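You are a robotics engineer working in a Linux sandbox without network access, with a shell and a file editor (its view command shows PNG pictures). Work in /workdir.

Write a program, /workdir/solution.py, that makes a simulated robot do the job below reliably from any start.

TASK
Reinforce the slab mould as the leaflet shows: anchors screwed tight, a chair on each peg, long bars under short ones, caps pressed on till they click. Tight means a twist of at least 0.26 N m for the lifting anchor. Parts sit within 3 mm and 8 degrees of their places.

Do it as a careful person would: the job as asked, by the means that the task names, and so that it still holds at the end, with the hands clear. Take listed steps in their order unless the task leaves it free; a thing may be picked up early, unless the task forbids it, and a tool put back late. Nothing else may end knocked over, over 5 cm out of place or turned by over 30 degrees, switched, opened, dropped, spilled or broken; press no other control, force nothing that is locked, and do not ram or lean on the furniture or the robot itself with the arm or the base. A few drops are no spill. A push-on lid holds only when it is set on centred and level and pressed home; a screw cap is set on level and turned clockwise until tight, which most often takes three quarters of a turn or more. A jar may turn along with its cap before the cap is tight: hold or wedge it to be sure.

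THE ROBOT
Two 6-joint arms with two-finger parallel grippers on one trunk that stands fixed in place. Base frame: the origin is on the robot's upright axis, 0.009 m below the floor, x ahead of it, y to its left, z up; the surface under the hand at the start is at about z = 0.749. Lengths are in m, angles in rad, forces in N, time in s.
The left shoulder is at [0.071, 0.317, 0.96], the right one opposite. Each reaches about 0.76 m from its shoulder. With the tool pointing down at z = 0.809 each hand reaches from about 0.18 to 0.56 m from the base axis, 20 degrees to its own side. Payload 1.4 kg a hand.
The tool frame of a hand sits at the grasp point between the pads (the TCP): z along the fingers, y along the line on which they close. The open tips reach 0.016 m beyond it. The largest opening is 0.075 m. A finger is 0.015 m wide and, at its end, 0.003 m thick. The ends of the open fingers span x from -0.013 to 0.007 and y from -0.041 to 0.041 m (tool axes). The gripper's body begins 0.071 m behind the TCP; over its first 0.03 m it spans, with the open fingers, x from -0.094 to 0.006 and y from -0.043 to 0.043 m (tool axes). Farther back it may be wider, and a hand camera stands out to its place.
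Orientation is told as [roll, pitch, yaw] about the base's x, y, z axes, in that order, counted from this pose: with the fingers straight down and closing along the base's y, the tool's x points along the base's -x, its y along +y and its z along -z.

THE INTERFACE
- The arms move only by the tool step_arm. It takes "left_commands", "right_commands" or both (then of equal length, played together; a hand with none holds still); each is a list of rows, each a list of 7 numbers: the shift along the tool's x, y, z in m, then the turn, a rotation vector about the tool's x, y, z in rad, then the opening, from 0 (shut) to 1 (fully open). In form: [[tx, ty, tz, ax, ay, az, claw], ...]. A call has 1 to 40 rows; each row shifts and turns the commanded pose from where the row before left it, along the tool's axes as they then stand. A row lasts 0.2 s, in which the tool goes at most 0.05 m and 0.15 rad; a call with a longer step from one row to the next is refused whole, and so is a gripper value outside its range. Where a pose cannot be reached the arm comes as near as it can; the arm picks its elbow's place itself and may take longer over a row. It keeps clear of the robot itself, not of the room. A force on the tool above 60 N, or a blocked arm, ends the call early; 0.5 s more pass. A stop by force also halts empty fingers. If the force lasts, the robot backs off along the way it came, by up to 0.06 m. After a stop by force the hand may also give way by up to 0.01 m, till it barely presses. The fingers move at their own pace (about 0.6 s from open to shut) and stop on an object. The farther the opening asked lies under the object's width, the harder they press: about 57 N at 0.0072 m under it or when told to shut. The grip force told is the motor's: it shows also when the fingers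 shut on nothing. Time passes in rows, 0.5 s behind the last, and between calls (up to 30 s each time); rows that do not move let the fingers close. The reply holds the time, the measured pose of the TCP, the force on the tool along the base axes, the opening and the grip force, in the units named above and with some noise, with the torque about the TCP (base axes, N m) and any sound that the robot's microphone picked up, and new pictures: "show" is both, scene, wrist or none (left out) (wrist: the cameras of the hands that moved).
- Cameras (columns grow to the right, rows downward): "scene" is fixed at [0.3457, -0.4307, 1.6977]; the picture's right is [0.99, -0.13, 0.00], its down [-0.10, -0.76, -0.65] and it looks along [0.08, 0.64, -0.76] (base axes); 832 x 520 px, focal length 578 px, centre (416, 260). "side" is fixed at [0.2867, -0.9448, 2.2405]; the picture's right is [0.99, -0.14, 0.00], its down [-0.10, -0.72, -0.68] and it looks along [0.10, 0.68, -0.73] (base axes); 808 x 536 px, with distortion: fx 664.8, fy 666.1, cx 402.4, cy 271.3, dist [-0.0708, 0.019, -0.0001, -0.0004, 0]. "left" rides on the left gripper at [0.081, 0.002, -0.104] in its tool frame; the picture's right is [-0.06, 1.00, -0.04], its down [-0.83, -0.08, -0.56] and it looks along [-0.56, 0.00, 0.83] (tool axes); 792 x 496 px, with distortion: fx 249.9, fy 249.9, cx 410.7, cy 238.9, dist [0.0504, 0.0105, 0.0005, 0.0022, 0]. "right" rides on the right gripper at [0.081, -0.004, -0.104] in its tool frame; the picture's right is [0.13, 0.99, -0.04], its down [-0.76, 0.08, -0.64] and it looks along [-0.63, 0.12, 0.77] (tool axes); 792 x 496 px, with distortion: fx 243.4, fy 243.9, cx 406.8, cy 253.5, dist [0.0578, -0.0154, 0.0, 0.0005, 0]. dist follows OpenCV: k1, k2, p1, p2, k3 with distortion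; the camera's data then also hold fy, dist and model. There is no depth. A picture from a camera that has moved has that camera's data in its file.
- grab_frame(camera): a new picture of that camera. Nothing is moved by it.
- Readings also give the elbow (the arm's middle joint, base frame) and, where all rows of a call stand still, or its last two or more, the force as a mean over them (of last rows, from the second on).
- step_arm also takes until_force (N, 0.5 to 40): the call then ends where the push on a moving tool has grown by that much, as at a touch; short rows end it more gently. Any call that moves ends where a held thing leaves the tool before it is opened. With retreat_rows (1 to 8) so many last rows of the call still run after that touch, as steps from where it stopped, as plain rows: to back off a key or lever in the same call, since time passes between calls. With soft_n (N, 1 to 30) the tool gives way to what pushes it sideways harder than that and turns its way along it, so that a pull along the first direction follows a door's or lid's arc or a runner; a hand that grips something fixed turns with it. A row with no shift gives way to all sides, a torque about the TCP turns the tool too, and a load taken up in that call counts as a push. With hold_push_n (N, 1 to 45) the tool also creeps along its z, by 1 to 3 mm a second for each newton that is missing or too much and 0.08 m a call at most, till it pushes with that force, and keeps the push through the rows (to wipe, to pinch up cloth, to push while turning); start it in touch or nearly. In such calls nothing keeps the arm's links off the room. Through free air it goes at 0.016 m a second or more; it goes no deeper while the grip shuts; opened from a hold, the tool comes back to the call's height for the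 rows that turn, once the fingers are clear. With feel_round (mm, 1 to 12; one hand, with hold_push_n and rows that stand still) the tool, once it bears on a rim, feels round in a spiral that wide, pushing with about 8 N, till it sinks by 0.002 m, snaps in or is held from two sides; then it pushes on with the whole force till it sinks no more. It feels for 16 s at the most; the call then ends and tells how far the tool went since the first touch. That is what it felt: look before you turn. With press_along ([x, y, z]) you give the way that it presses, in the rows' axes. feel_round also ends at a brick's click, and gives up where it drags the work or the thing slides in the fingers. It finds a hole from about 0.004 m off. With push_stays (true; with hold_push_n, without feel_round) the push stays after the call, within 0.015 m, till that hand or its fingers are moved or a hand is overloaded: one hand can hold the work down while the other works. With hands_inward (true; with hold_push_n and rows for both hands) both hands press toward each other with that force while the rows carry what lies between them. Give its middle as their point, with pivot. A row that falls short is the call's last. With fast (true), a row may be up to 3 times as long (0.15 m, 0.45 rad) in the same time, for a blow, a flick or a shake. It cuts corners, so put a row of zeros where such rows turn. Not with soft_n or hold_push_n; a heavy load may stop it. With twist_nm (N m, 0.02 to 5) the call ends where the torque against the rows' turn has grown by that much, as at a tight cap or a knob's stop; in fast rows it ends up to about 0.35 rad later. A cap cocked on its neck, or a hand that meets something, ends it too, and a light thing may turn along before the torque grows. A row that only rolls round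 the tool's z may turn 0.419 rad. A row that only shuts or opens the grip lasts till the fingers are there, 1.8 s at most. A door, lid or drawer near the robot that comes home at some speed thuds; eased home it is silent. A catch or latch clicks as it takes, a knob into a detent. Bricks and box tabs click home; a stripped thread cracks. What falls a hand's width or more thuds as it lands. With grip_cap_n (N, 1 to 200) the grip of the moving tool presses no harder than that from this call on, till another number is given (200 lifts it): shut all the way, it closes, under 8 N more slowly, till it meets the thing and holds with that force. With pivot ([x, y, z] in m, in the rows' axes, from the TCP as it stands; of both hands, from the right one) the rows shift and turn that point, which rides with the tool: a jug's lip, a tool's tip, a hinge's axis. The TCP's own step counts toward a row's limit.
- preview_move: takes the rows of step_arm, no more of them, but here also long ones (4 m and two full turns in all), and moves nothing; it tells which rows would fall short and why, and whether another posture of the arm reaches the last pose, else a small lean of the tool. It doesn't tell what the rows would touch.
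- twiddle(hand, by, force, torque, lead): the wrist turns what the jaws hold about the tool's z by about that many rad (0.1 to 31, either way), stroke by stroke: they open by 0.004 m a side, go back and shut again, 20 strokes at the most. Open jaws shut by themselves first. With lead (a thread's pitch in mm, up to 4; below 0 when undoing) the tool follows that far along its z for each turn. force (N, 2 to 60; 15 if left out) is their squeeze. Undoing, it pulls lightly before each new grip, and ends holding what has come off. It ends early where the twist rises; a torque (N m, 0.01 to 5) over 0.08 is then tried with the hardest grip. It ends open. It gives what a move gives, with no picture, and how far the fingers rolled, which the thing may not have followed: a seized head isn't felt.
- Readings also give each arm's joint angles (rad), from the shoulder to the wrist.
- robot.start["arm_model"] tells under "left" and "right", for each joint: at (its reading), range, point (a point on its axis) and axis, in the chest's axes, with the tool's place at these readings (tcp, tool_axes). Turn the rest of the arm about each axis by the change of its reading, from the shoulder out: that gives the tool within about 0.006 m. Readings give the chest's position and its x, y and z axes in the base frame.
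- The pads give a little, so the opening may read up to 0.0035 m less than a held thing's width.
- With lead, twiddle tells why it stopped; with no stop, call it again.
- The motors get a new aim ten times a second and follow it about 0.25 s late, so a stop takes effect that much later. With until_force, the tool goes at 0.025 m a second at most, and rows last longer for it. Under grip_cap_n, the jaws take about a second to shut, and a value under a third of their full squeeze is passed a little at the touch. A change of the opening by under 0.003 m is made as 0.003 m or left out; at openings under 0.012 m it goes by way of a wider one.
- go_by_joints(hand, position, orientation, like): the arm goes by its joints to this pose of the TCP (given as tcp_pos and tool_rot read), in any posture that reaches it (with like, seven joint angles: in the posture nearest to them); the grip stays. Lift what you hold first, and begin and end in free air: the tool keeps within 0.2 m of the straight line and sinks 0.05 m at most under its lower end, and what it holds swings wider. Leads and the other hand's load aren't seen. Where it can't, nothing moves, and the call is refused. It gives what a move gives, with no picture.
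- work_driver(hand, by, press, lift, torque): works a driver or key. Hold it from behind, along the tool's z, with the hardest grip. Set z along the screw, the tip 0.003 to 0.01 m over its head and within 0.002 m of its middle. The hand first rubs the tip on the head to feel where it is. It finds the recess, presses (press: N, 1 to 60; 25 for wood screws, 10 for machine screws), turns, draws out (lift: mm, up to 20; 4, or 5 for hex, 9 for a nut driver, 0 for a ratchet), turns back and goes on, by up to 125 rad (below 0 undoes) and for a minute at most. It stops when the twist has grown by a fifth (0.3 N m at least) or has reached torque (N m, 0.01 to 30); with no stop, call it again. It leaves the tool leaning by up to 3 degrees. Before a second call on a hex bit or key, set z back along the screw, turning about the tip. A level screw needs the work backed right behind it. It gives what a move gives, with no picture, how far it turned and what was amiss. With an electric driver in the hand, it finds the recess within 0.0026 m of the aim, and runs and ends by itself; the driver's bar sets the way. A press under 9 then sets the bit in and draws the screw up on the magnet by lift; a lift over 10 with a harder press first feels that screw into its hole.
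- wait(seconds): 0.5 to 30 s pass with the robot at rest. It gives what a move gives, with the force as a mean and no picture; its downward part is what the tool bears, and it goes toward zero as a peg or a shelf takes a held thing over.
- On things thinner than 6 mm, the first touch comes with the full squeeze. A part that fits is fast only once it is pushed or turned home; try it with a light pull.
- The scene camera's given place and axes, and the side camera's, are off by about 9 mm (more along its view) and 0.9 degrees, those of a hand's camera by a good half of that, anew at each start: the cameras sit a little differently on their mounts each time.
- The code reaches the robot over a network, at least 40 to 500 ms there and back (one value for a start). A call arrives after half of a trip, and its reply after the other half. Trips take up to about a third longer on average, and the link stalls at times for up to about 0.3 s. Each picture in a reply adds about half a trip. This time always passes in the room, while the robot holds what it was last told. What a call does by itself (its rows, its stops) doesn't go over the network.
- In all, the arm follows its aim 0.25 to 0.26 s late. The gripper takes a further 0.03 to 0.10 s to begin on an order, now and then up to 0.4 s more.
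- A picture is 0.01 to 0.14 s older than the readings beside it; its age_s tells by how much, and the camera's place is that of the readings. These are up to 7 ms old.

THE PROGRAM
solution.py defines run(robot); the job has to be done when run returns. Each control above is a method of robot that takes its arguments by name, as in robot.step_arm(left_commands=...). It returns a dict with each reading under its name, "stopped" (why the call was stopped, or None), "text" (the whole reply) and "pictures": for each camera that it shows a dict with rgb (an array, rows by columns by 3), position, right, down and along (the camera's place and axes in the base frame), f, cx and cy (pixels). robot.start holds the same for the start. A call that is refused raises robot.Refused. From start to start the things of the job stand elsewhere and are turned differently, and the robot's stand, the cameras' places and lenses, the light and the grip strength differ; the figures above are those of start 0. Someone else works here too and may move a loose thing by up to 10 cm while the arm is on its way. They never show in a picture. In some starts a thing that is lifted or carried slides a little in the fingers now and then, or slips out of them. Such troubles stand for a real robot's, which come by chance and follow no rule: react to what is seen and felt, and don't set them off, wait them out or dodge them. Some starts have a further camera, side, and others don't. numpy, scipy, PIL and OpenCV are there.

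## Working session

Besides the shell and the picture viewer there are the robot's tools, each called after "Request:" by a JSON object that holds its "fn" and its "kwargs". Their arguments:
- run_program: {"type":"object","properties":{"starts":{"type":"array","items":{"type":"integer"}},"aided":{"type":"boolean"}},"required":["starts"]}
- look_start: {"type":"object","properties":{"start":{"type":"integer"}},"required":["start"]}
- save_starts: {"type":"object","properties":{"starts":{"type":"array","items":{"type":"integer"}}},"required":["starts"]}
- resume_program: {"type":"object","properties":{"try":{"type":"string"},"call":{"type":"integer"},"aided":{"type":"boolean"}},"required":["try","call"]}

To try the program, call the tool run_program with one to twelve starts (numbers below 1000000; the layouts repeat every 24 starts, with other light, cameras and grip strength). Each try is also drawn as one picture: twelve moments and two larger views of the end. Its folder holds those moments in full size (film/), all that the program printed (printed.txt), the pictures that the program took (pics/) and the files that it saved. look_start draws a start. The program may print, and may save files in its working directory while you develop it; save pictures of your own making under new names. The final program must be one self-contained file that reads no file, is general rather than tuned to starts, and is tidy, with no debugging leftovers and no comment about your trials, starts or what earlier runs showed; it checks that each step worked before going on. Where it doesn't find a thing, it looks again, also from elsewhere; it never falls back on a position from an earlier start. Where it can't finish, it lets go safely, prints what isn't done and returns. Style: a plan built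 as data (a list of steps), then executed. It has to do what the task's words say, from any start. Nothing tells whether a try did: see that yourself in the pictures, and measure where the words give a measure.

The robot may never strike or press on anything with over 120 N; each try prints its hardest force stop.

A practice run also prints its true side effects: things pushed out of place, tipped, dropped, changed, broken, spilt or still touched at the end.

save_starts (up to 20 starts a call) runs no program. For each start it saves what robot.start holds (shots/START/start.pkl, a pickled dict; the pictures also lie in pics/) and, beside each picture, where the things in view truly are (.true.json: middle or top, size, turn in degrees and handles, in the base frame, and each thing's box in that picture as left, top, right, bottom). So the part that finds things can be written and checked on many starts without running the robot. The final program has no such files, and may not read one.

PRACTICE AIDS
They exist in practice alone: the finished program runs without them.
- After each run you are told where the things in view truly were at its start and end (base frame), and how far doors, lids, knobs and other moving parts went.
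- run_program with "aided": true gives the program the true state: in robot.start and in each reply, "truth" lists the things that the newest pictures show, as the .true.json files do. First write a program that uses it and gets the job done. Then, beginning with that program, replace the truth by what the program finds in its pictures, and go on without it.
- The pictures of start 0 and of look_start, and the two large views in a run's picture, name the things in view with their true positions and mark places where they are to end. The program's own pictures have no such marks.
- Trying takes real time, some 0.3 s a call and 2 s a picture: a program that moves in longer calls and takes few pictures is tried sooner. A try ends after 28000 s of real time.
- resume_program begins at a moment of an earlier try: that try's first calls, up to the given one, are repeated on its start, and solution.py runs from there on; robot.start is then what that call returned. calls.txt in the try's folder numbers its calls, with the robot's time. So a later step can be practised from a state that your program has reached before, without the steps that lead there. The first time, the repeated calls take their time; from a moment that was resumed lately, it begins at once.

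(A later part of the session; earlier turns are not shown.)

View /workdir/v/leaf0.png

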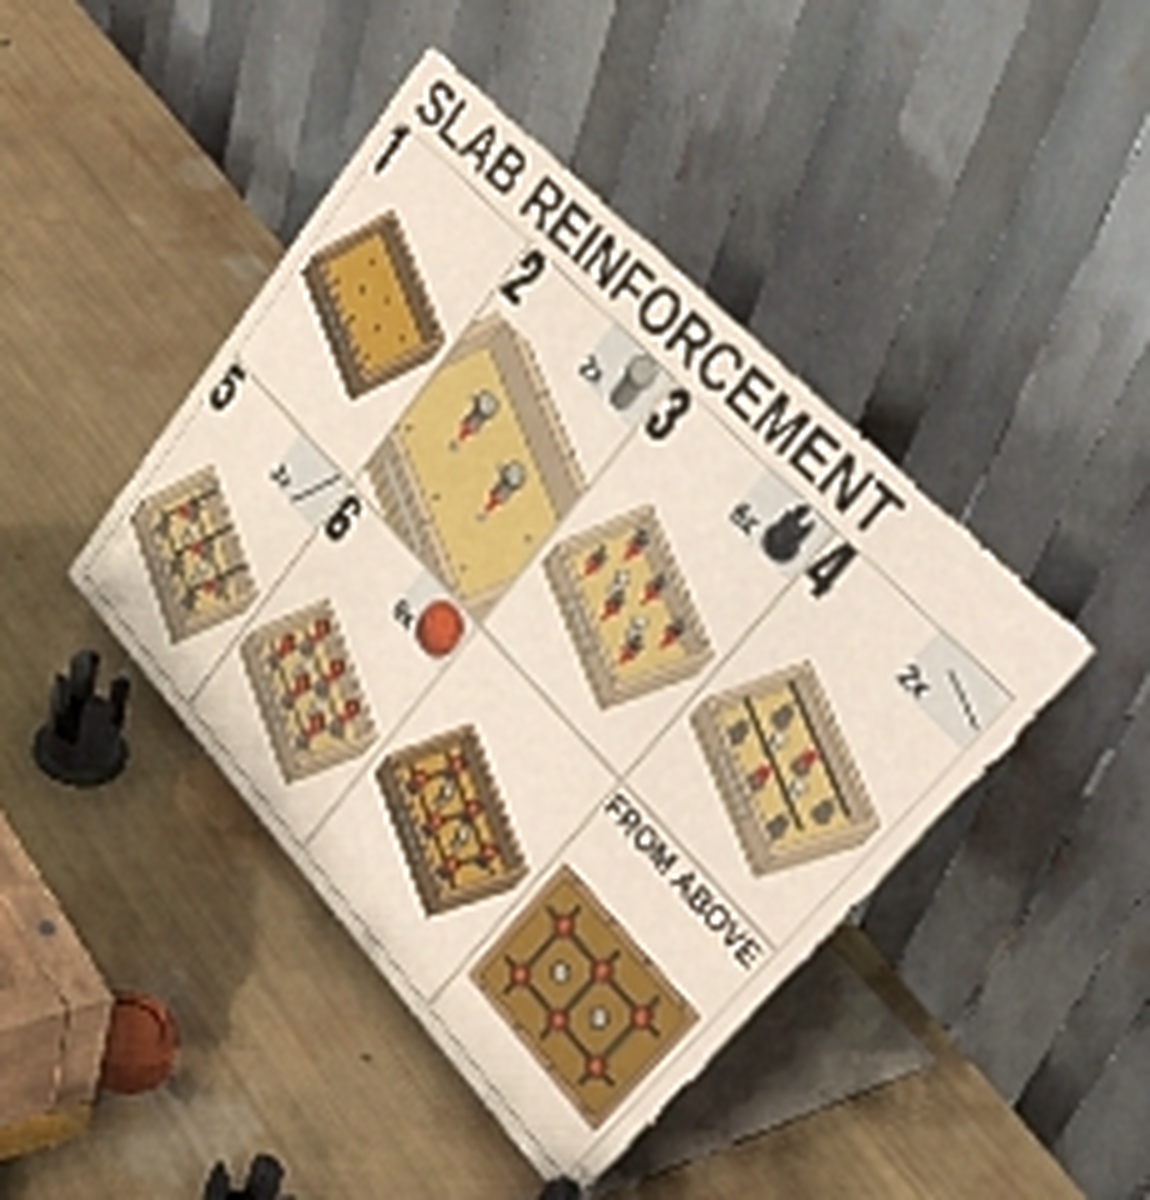

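View /workdir/v/work0.png

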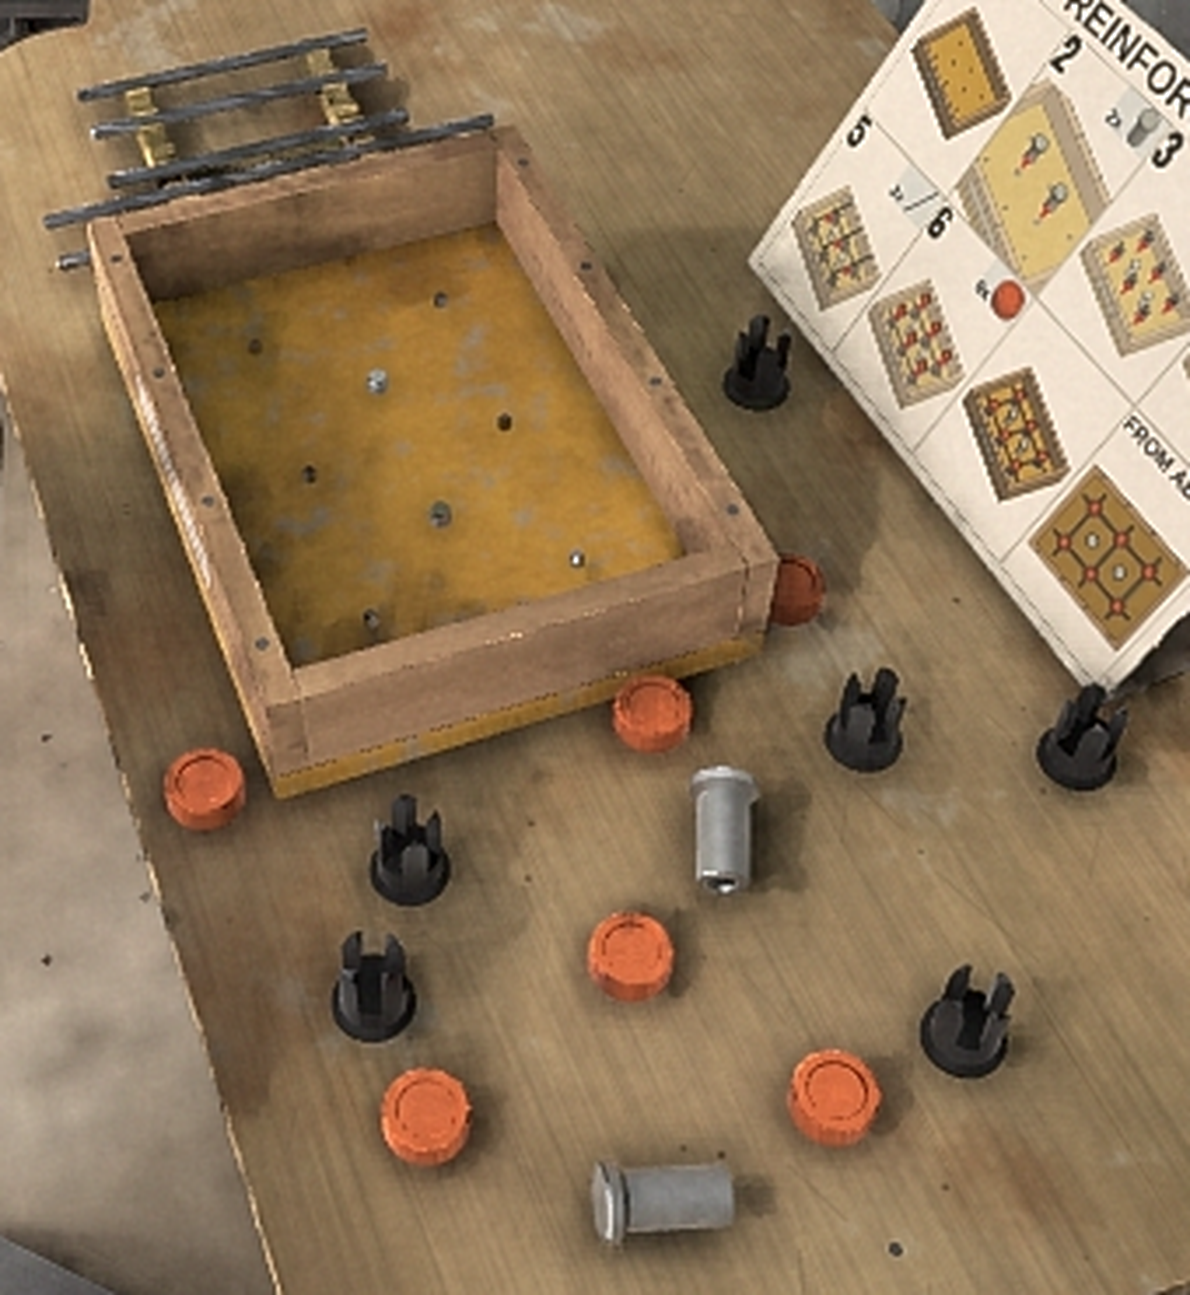

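View /workdir/v/m1.png

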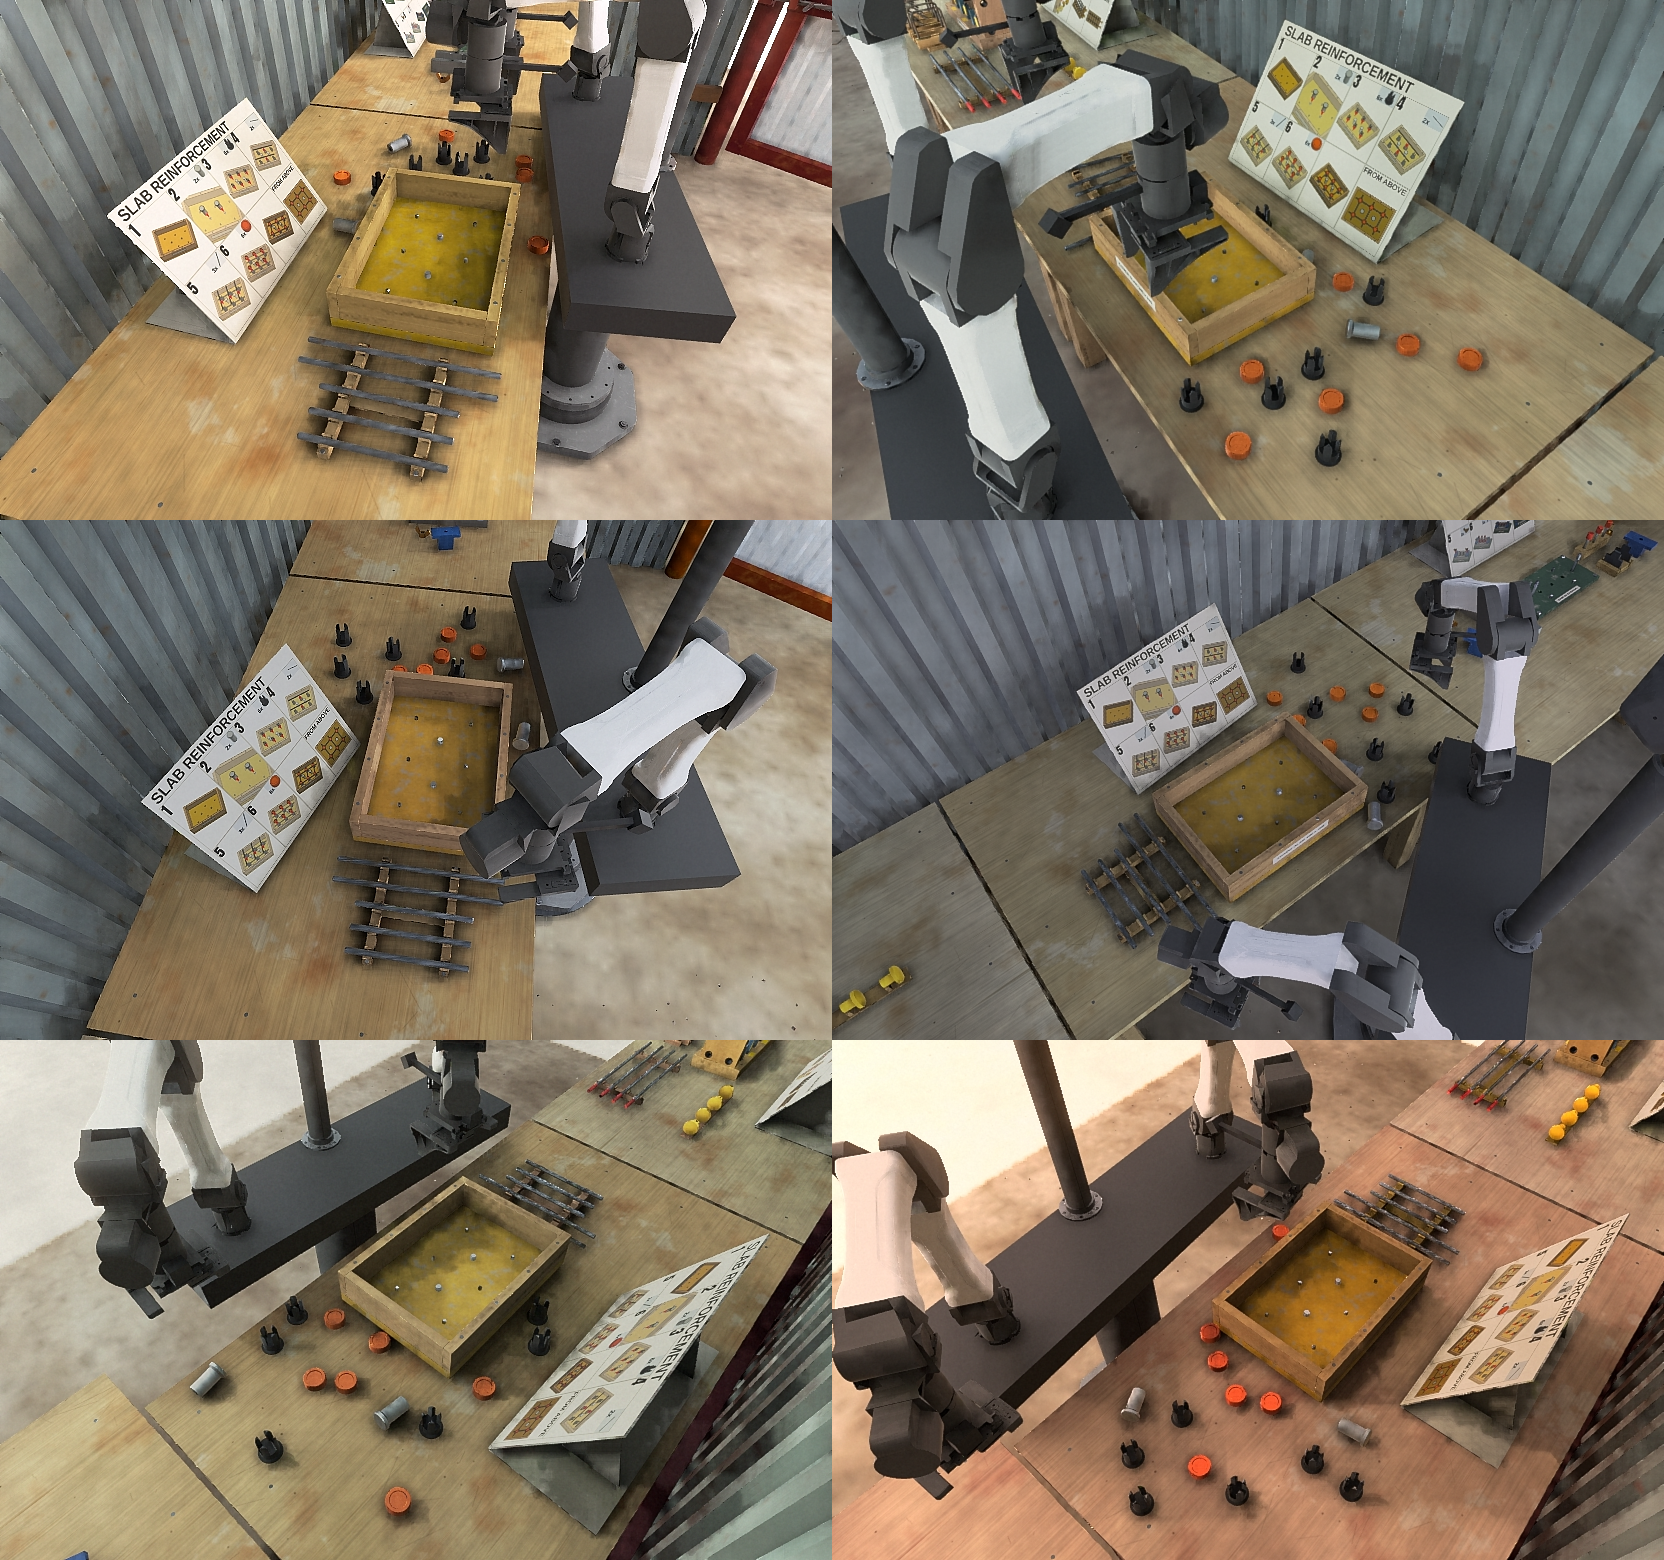

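Request:
{"fn": "save_starts", "kwargs": {"starts": [12,13,14,15,16,17,18,19,20,21,22,23]}}

```text
shots/12: start.pkl, pics/000_scene.true.json, pics/000_right.true.json, pics/000_left.true.json, pics/000_side.true.json
shots/13: start.pkl, pics/000_scene.true.json, pics/000_right.true.json, pics/000_left.true.json, pics/000_side.true.json
shots/14: start.pkl, pics/000_scene.true.json, pics/000_right.true.json, pics/000_left.true.json, pics/000_side.true.json
shots/15: start.pkl, pics/000_scene.true.json, pics/000_right.true.json, pics/000_left.true.json, pics/000_side.true.json
shots/16: start.pkl, pics/000_scene.true.json, pics/000_right.true.json, pics/000_left.true.json, pics/000_side.true.json
shots/17: start.pkl, pics/000_scene.true.json, pics/000_right.true.json, pics/000_left.true.json, pics/000_side.true.json
shots/18: start.pkl, pics/000_scene.true.json, pics/000_right.true.json, pics/000_left.true.json, pics/000_side.true.json
shots/19: start.pkl, pics/000_scene.true.json, pics/000_right.true.json, pics/000_left.true.json, pics/000_side.true.json
shots/20: start.pkl, pics/000_scene.true.json, pics/000_right.true.json, pics/000_left.true.json, pics/000_side.true.json
shots/21: start.pkl, pics/000_scene.true.json, pics/000_right.true.json, pics/000_left.true.json, pics/000_side.true.json
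shots/22: start.pkl, pics/000_scene.true.json, pics/000_right.true.json, pics/000_left.true.json, pics/000_side.true.json
shots/23: start.pkl, pics/000_scene.true.json, pics/000_right.true.json, pics/000_left.true.json, pics/000_side.true.json
```

```bash
cd /workdir; python3 -c "
from PIL import Image
for k,rng in enumerate([range(7,13),range(13,19),range(19,24)]):
    W=Image.new('RGB',(832*2,520*3))
    for i,s in enumerate(rng):
        W.paste(Image.open(f'shots/{s}/pics/000_scene.png').resize((832,520)),((i%2)*832,(i//2)*520))
    W.save(f'v/m{k+2}.png')
import json,pickle,collections
for s in range(24):
    d=json.load(open(f'shots/{s}/pics/000_scene.true.json'))
    st=pickle.load(open(f'shots/{s}/start.pkl','rb'))
    th=[v for v in d.values() if isinstance(v,list)][0]
    print(s,list(st['pictures']),dict(collections.Counter((t['name'],tuple(t['size'])) for t in th)), min(t['foot_top_z'][0] for t in th))
    print('    ',st['left_tcp_pos'],st['right_tcp_pos'],st['pictures']['scene']['position'],st['pictures']['scene']['f'], [ (t['name'],t['tilt']) for t in th if t['tilt']!=0 and 'ribbed' not in t['name']])
"
```

```text
0 ['scene', 'right', 'left', 'side'] {('bar chair', (0.044, 0.044, 0.05)): 6, ('short ribbed bar', (0.011, 0.011, 0.226)): 3, ('long ribbed bar', (0.011, 0.011, 0.333)): 2, ('chair cap', (0.043, 0.043, 0.017)): 5} 0.749
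     [0.1649, 0.5445, 1.0032] [0.3938, -0.3031, 0.8843] [ 0.3457 -0.4307  1.6977] 577.8 []
1 ['scene', 'right', 'left', 'side'] {('bar chair', (0.042, 0.042, 0.048)): 6, ('short ribbed bar', (0.01, 0.01, 0.218)): 3, ('long ribbed bar', (0.01, 0.01, 0.321)): 2, ('chair cap', (0.041, 0.041, 0.017)): 5} 0.743
     [0.2834, 0.1753, 0.9958] [0.2634, -0.0665, 0.9965] [0.3298 1.0091 1.4471] 518.6 []
2 ['scene', 'right', 'left', 'side'] {('bar chair', (0.039, 0.039, 0.044)): 6, ('short ribbed bar', (0.009, 0.009, 0.198)): 3, ('long ribbed bar', (0.009, 0.009, 0.292)): 2, ('chair cap', (0.037, 0.037, 0.015)): 5} 0.747
     [0.2854, 0.4283, 0.9967] [0.2868, -0.1682, 1.0239] [ 0.127  -0.7133  1.5529] 617.8 []
3 ['scene', 'right', 'left', 'side'] {('bar chair', (0.043, 0.043, 0.049)): 6, ('short ribbed bar', (0.01, 0.01, 0.219)): 3, ('long ribbed bar', (0.01, 0.01, 0.324)): 2, ('chair cap', (0.041, 0.041, 0.017)): 5} 0.732
     [0.2726, 0.4454, 0.9817] [0.2524, -0.4783, 0.9839] [0.4872 0.7117 1.6699] 500.0 []
4 ['scene', 'right', 'left', 'side'] {('bar chair', (0.044, 0.044, 0.05)): 6, ('short ribbed bar', (0.011, 0.011, 0.223)): 3, ('long ribbed bar', (0.011, 0.011, 0.33)): 2, ('chair cap', (0.042, 0.042, 0.017)): 5} 0.749
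     [0.3976, 0.3016, 0.884] [0.1886, -0.6258, 0.8816] [0.2734 0.5634 2.0046] 610.7 []
5 ['scene', 'right', 'left', 'side'] {('bar chair', (0.042, 0.042, 0.049)): 6, ('short ribbed bar', (0.01, 0.01, 0.218)): 3, ('long ribbed bar', (0.01, 0.01, 0.321)): 2, ('chair cap', (0.041, 0.041, 0.017)): 5} 0.738
     [0.2698, 0.0483, 0.9917] [0.237, -0.4921, 0.9893] [ 0.8874 -0.5958  1.6098] 551.2 []
6 ['scene', 'right', 'left', 'side'] {('bar chair', (0.04, 0.04, 0.045)): 6, ('short ribbed bar', (0.01, 0.01, 0.204)): 3, ('long ribbed bar', (0.01, 0.01, 0.301)): 2, ('chair cap', (0.038, 0.038, 0.016)): 5} 0.734
     [0.3118, 0.1142, 0.9844] [0.252, -0.4769, 0.9814] [ 0.7556 -0.5165  1.7086] 591.9 []
7 ['scene', 'right', 'left', 'side'] {('bar chair', (0.041, 0.041, 0.046)): 6, ('short ribbed bar', (0.01, 0.01, 0.208)): 3, ('long ribbed bar', (0.01, 0.01, 0.308)): 2, ('chair cap', (0.039, 0.039, 0.016)): 5} 0.744
     [0.2797, 0.2772, 0.9946] [0.31, -0.3699, 0.9929] [-0.0733  1.2953  1.6617] 714.3 []
8 ['scene', 'right', 'left', 'side'] {('bar chair', (0.041, 0.041, 0.047)): 6, ('short ribbed bar', (0.01, 0.01, 0.212)): 3, ('long ribbed bar', (0.01, 0.01, 0.312)): 2, ('chair cap', (0.04, 0.04, 0.016)): 5} 0.741
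     [0.3042, 0.3837, 0.9943] [0.2623, -0.2938, 0.9921] [-0.3067 -0.7066  1.8394] 714.3 []
9 ['scene', 'right', 'left', 'side'] {('bar chair', (0.042, 0.042, 0.048)): 6, ('short ribbed bar', (0.01, 0.01, 0.215)): 3, ('long ribbed bar', (0.01, 0.01, 0.318)): 2, ('chair cap', (0.041, 0.041, 0.016)): 5} 0.744
     [0.3054, 0.3032, 0.9967] [0.1598, -0.5372, 0.9969] [0.1191 0.3268 1.7197] 525.2 []
10 ['scene', 'right', 'left', 'side'] {('bar chair', (0.04, 0.04, 0.046)): 6, ('short ribbed bar', (0.01, 0.01, 0.206)): 3, ('long ribbed bar', (0.01, 0.01, 0.304)): 2, ('chair cap', (0.039, 0.039, 0.016)): 5} 0.738
     [0.3005, 0.1475, 0.9882] [0.3044, -0.1344, 0.9881] [ 0.1288 -0.7687  1.4227] 591.0 []
11 ['scene', 'right', 'left', 'side'] {('bar chair', (0.039, 0.039, 0.044)): 6, ('short ribbed bar', (0.009, 0.009, 0.198)): 3, ('long ribbed bar', (0.009, 0.009, 0.293)): 2, ('chair cap', (0.037, 0.037, 0.015)): 5} 0.745
     [0.3311, 0.2128, 0.9969] [0.2799, -0.4374, 0.9946] [ 0.721  -0.5897  1.6598] 571.1 []
12 ['scene', 'right', 'left', 'side'] {('bar chair', (0.044, 0.044, 0.05)): 6, ('short ribbed bar', (0.011, 0.011, 0.224)): 3, ('long ribbed bar', (0.011, 0.011, 0.331)): 2, ('chair cap', (0.042, 0.042, 0.017)): 5} 0.731
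     [0.3007, 0.3933, 0.9821] [0.3057, -0.249, 1.0142] [-0.0907  0.7858  1.8656] 669.9 []
13 ['scene', 'right', 'left', 'side'] {('bar chair', (0.043, 0.043, 0.049)): 6, ('short ribbed bar', (0.011, 0.011, 0.221)): 3, ('long ribbed bar', (0.011, 0.011, 0.326)): 2, ('chair cap', (0.042, 0.042, 0.017)): 5} 0.741
     [0.3053, 0.3031, 0.9932] [0.1576, -0.5433, 0.9932] [ 0.1842 -0.8734  1.5932] 508.2 []
14 ['scene', 'right', 'left', 'side'] {('bar chair', (0.041, 0.041, 0.047)): 6, ('short ribbed bar', (0.01, 0.01, 0.212)): 3, ('long ribbed bar', (0.01, 0.01, 0.313)): 2, ('chair cap', (0.04, 0.04, 0.016)): 5} 0.748
     [0.2845, 0.4312, 0.9963] [0.28, -0.1818, 0.9988] [0.1949 0.7962 2.0135] 691.7 []
15 ['scene', 'right', 'left', 'side'] {('bar chair', (0.041, 0.041, 0.047)): 6, ('short ribbed bar', (0.01, 0.01, 0.21)): 3, ('long ribbed bar', (0.01, 0.01, 0.31)): 2, ('chair cap', (0.04, 0.04, 0.016)): 5} 0.737
     [0.2823, 0.2747, 1.0172] [0.3057, -0.3796, 0.9873] [ 0.8364 -1.039   2.1338] 714.3 []
16 ['scene', 'right', 'left', 'side'] {('bar chair', (0.043, 0.043, 0.049)): 6, ('short ribbed bar', (0.01, 0.01, 0.218)): 3, ('long ribbed bar', (0.01, 0.01, 0.322)): 2, ('chair cap', (0.041, 0.041, 0.017)): 5} 0.745
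     [0.2844, 0.1777, 0.9979] [0.2804, -0.4366, 0.9941] [ 1.0402 -0.6432  1.8451] 714.3 []
17 ['scene', 'right', 'left', 'side'] {('bar chair', (0.041, 0.041, 0.047)): 6, ('short ribbed bar', (0.01, 0.01, 0.209)): 3, ('long ribbed bar', (0.01, 0.01, 0.309)): 2, ('chair cap', (0.039, 0.039, 0.016)): 5} 0.733
     [0.2828, 0.434, 0.9815] [0.3279, -0.2182, 0.9841] [-0.2186 -0.6208  1.8328] 714.3 []
18 ['scene', 'right', 'left', 'side'] {('bar chair', (0.039, 0.039, 0.044)): 6, ('short ribbed bar', (0.009, 0.009, 0.198)): 3, ('long ribbed bar', (0.009, 0.009, 0.293)): 2, ('chair cap', (0.037, 0.037, 0.015)): 5} 0.738
     [0.2648, 0.0709, 0.9903] [0.2443, -0.4853, 0.9871] [-0.0454  1.1632  1.6223] 714.3 []
19 ['scene', 'right', 'left', 'side'] {('bar chair', (0.042, 0.042, 0.048)): 6, ('short ribbed bar', (0.01, 0.01, 0.214)): 3, ('long ribbed bar', (0.01, 0.01, 0.316)): 2, ('chair cap', (0.04, 0.04, 0.016)): 5} 0.739
     [0.2824, 0.2758, 0.9901] [0.3068, -0.3797, 0.9877] [ 0.0642 -0.3735  1.7337] 504.4 []
20 ['scene', 'right', 'left', 'side'] {('bar chair', (0.044, 0.044, 0.05)): 6, ('short ribbed bar', (0.011, 0.011, 0.224)): 3, ('long ribbed bar', (0.011, 0.011, 0.331)): 2, ('chair cap', (0.042, 0.042, 0.017)): 5} 0.746
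     [0.2858, 0.4238, 0.998] [0.2883, -0.1707, 0.9996] [0.3536 0.6632 1.6971] 490.4 []
21 ['scene', 'right', 'left', 'side'] {('bar chair', (0.038, 0.038, 0.044)): 6, ('short ribbed bar', (0.009, 0.009, 0.197)): 3, ('long ribbed bar', (0.009, 0.009, 0.291)): 2, ('chair cap', (0.037, 0.037, 0.015)): 5} 0.742
     [0.2958, 0.4073, 0.9912] [0.3003, -0.2558, 0.9925] [0.3643 0.7276 1.646 ] 489.2 []
22 ['scene', 'right', 'left', 'side'] {('bar chair', (0.041, 0.041, 0.047)): 6, ('short ribbed bar', (0.01, 0.01, 0.211)): 3, ('long ribbed bar', (0.01, 0.01, 0.311)): 2, ('chair cap', (0.04, 0.04, 0.016)): 5} 0.736
     [0.2459, 0.3053, 0.9866] [0.316, -0.3474, 0.983] [-0.3362  1.5773  1.8552] 714.3 []
23 ['scene', 'right', 'left', 'side'] {('bar chair', (0.044, 0.044, 0.05)): 6, ('short ribbed bar', (0.011, 0.011, 0.226)): 3, ('long ribbed bar', (0.011, 0.011, 0.334)): 2, ('chair cap', (0.043, 0.043, 0.017)): 5} 0.741
     [0.3007, 0.393, 0.9926] [0.3336, -0.2814, 0.9952] [-0.1409  1.0762  2.1397] 714.3 []
```

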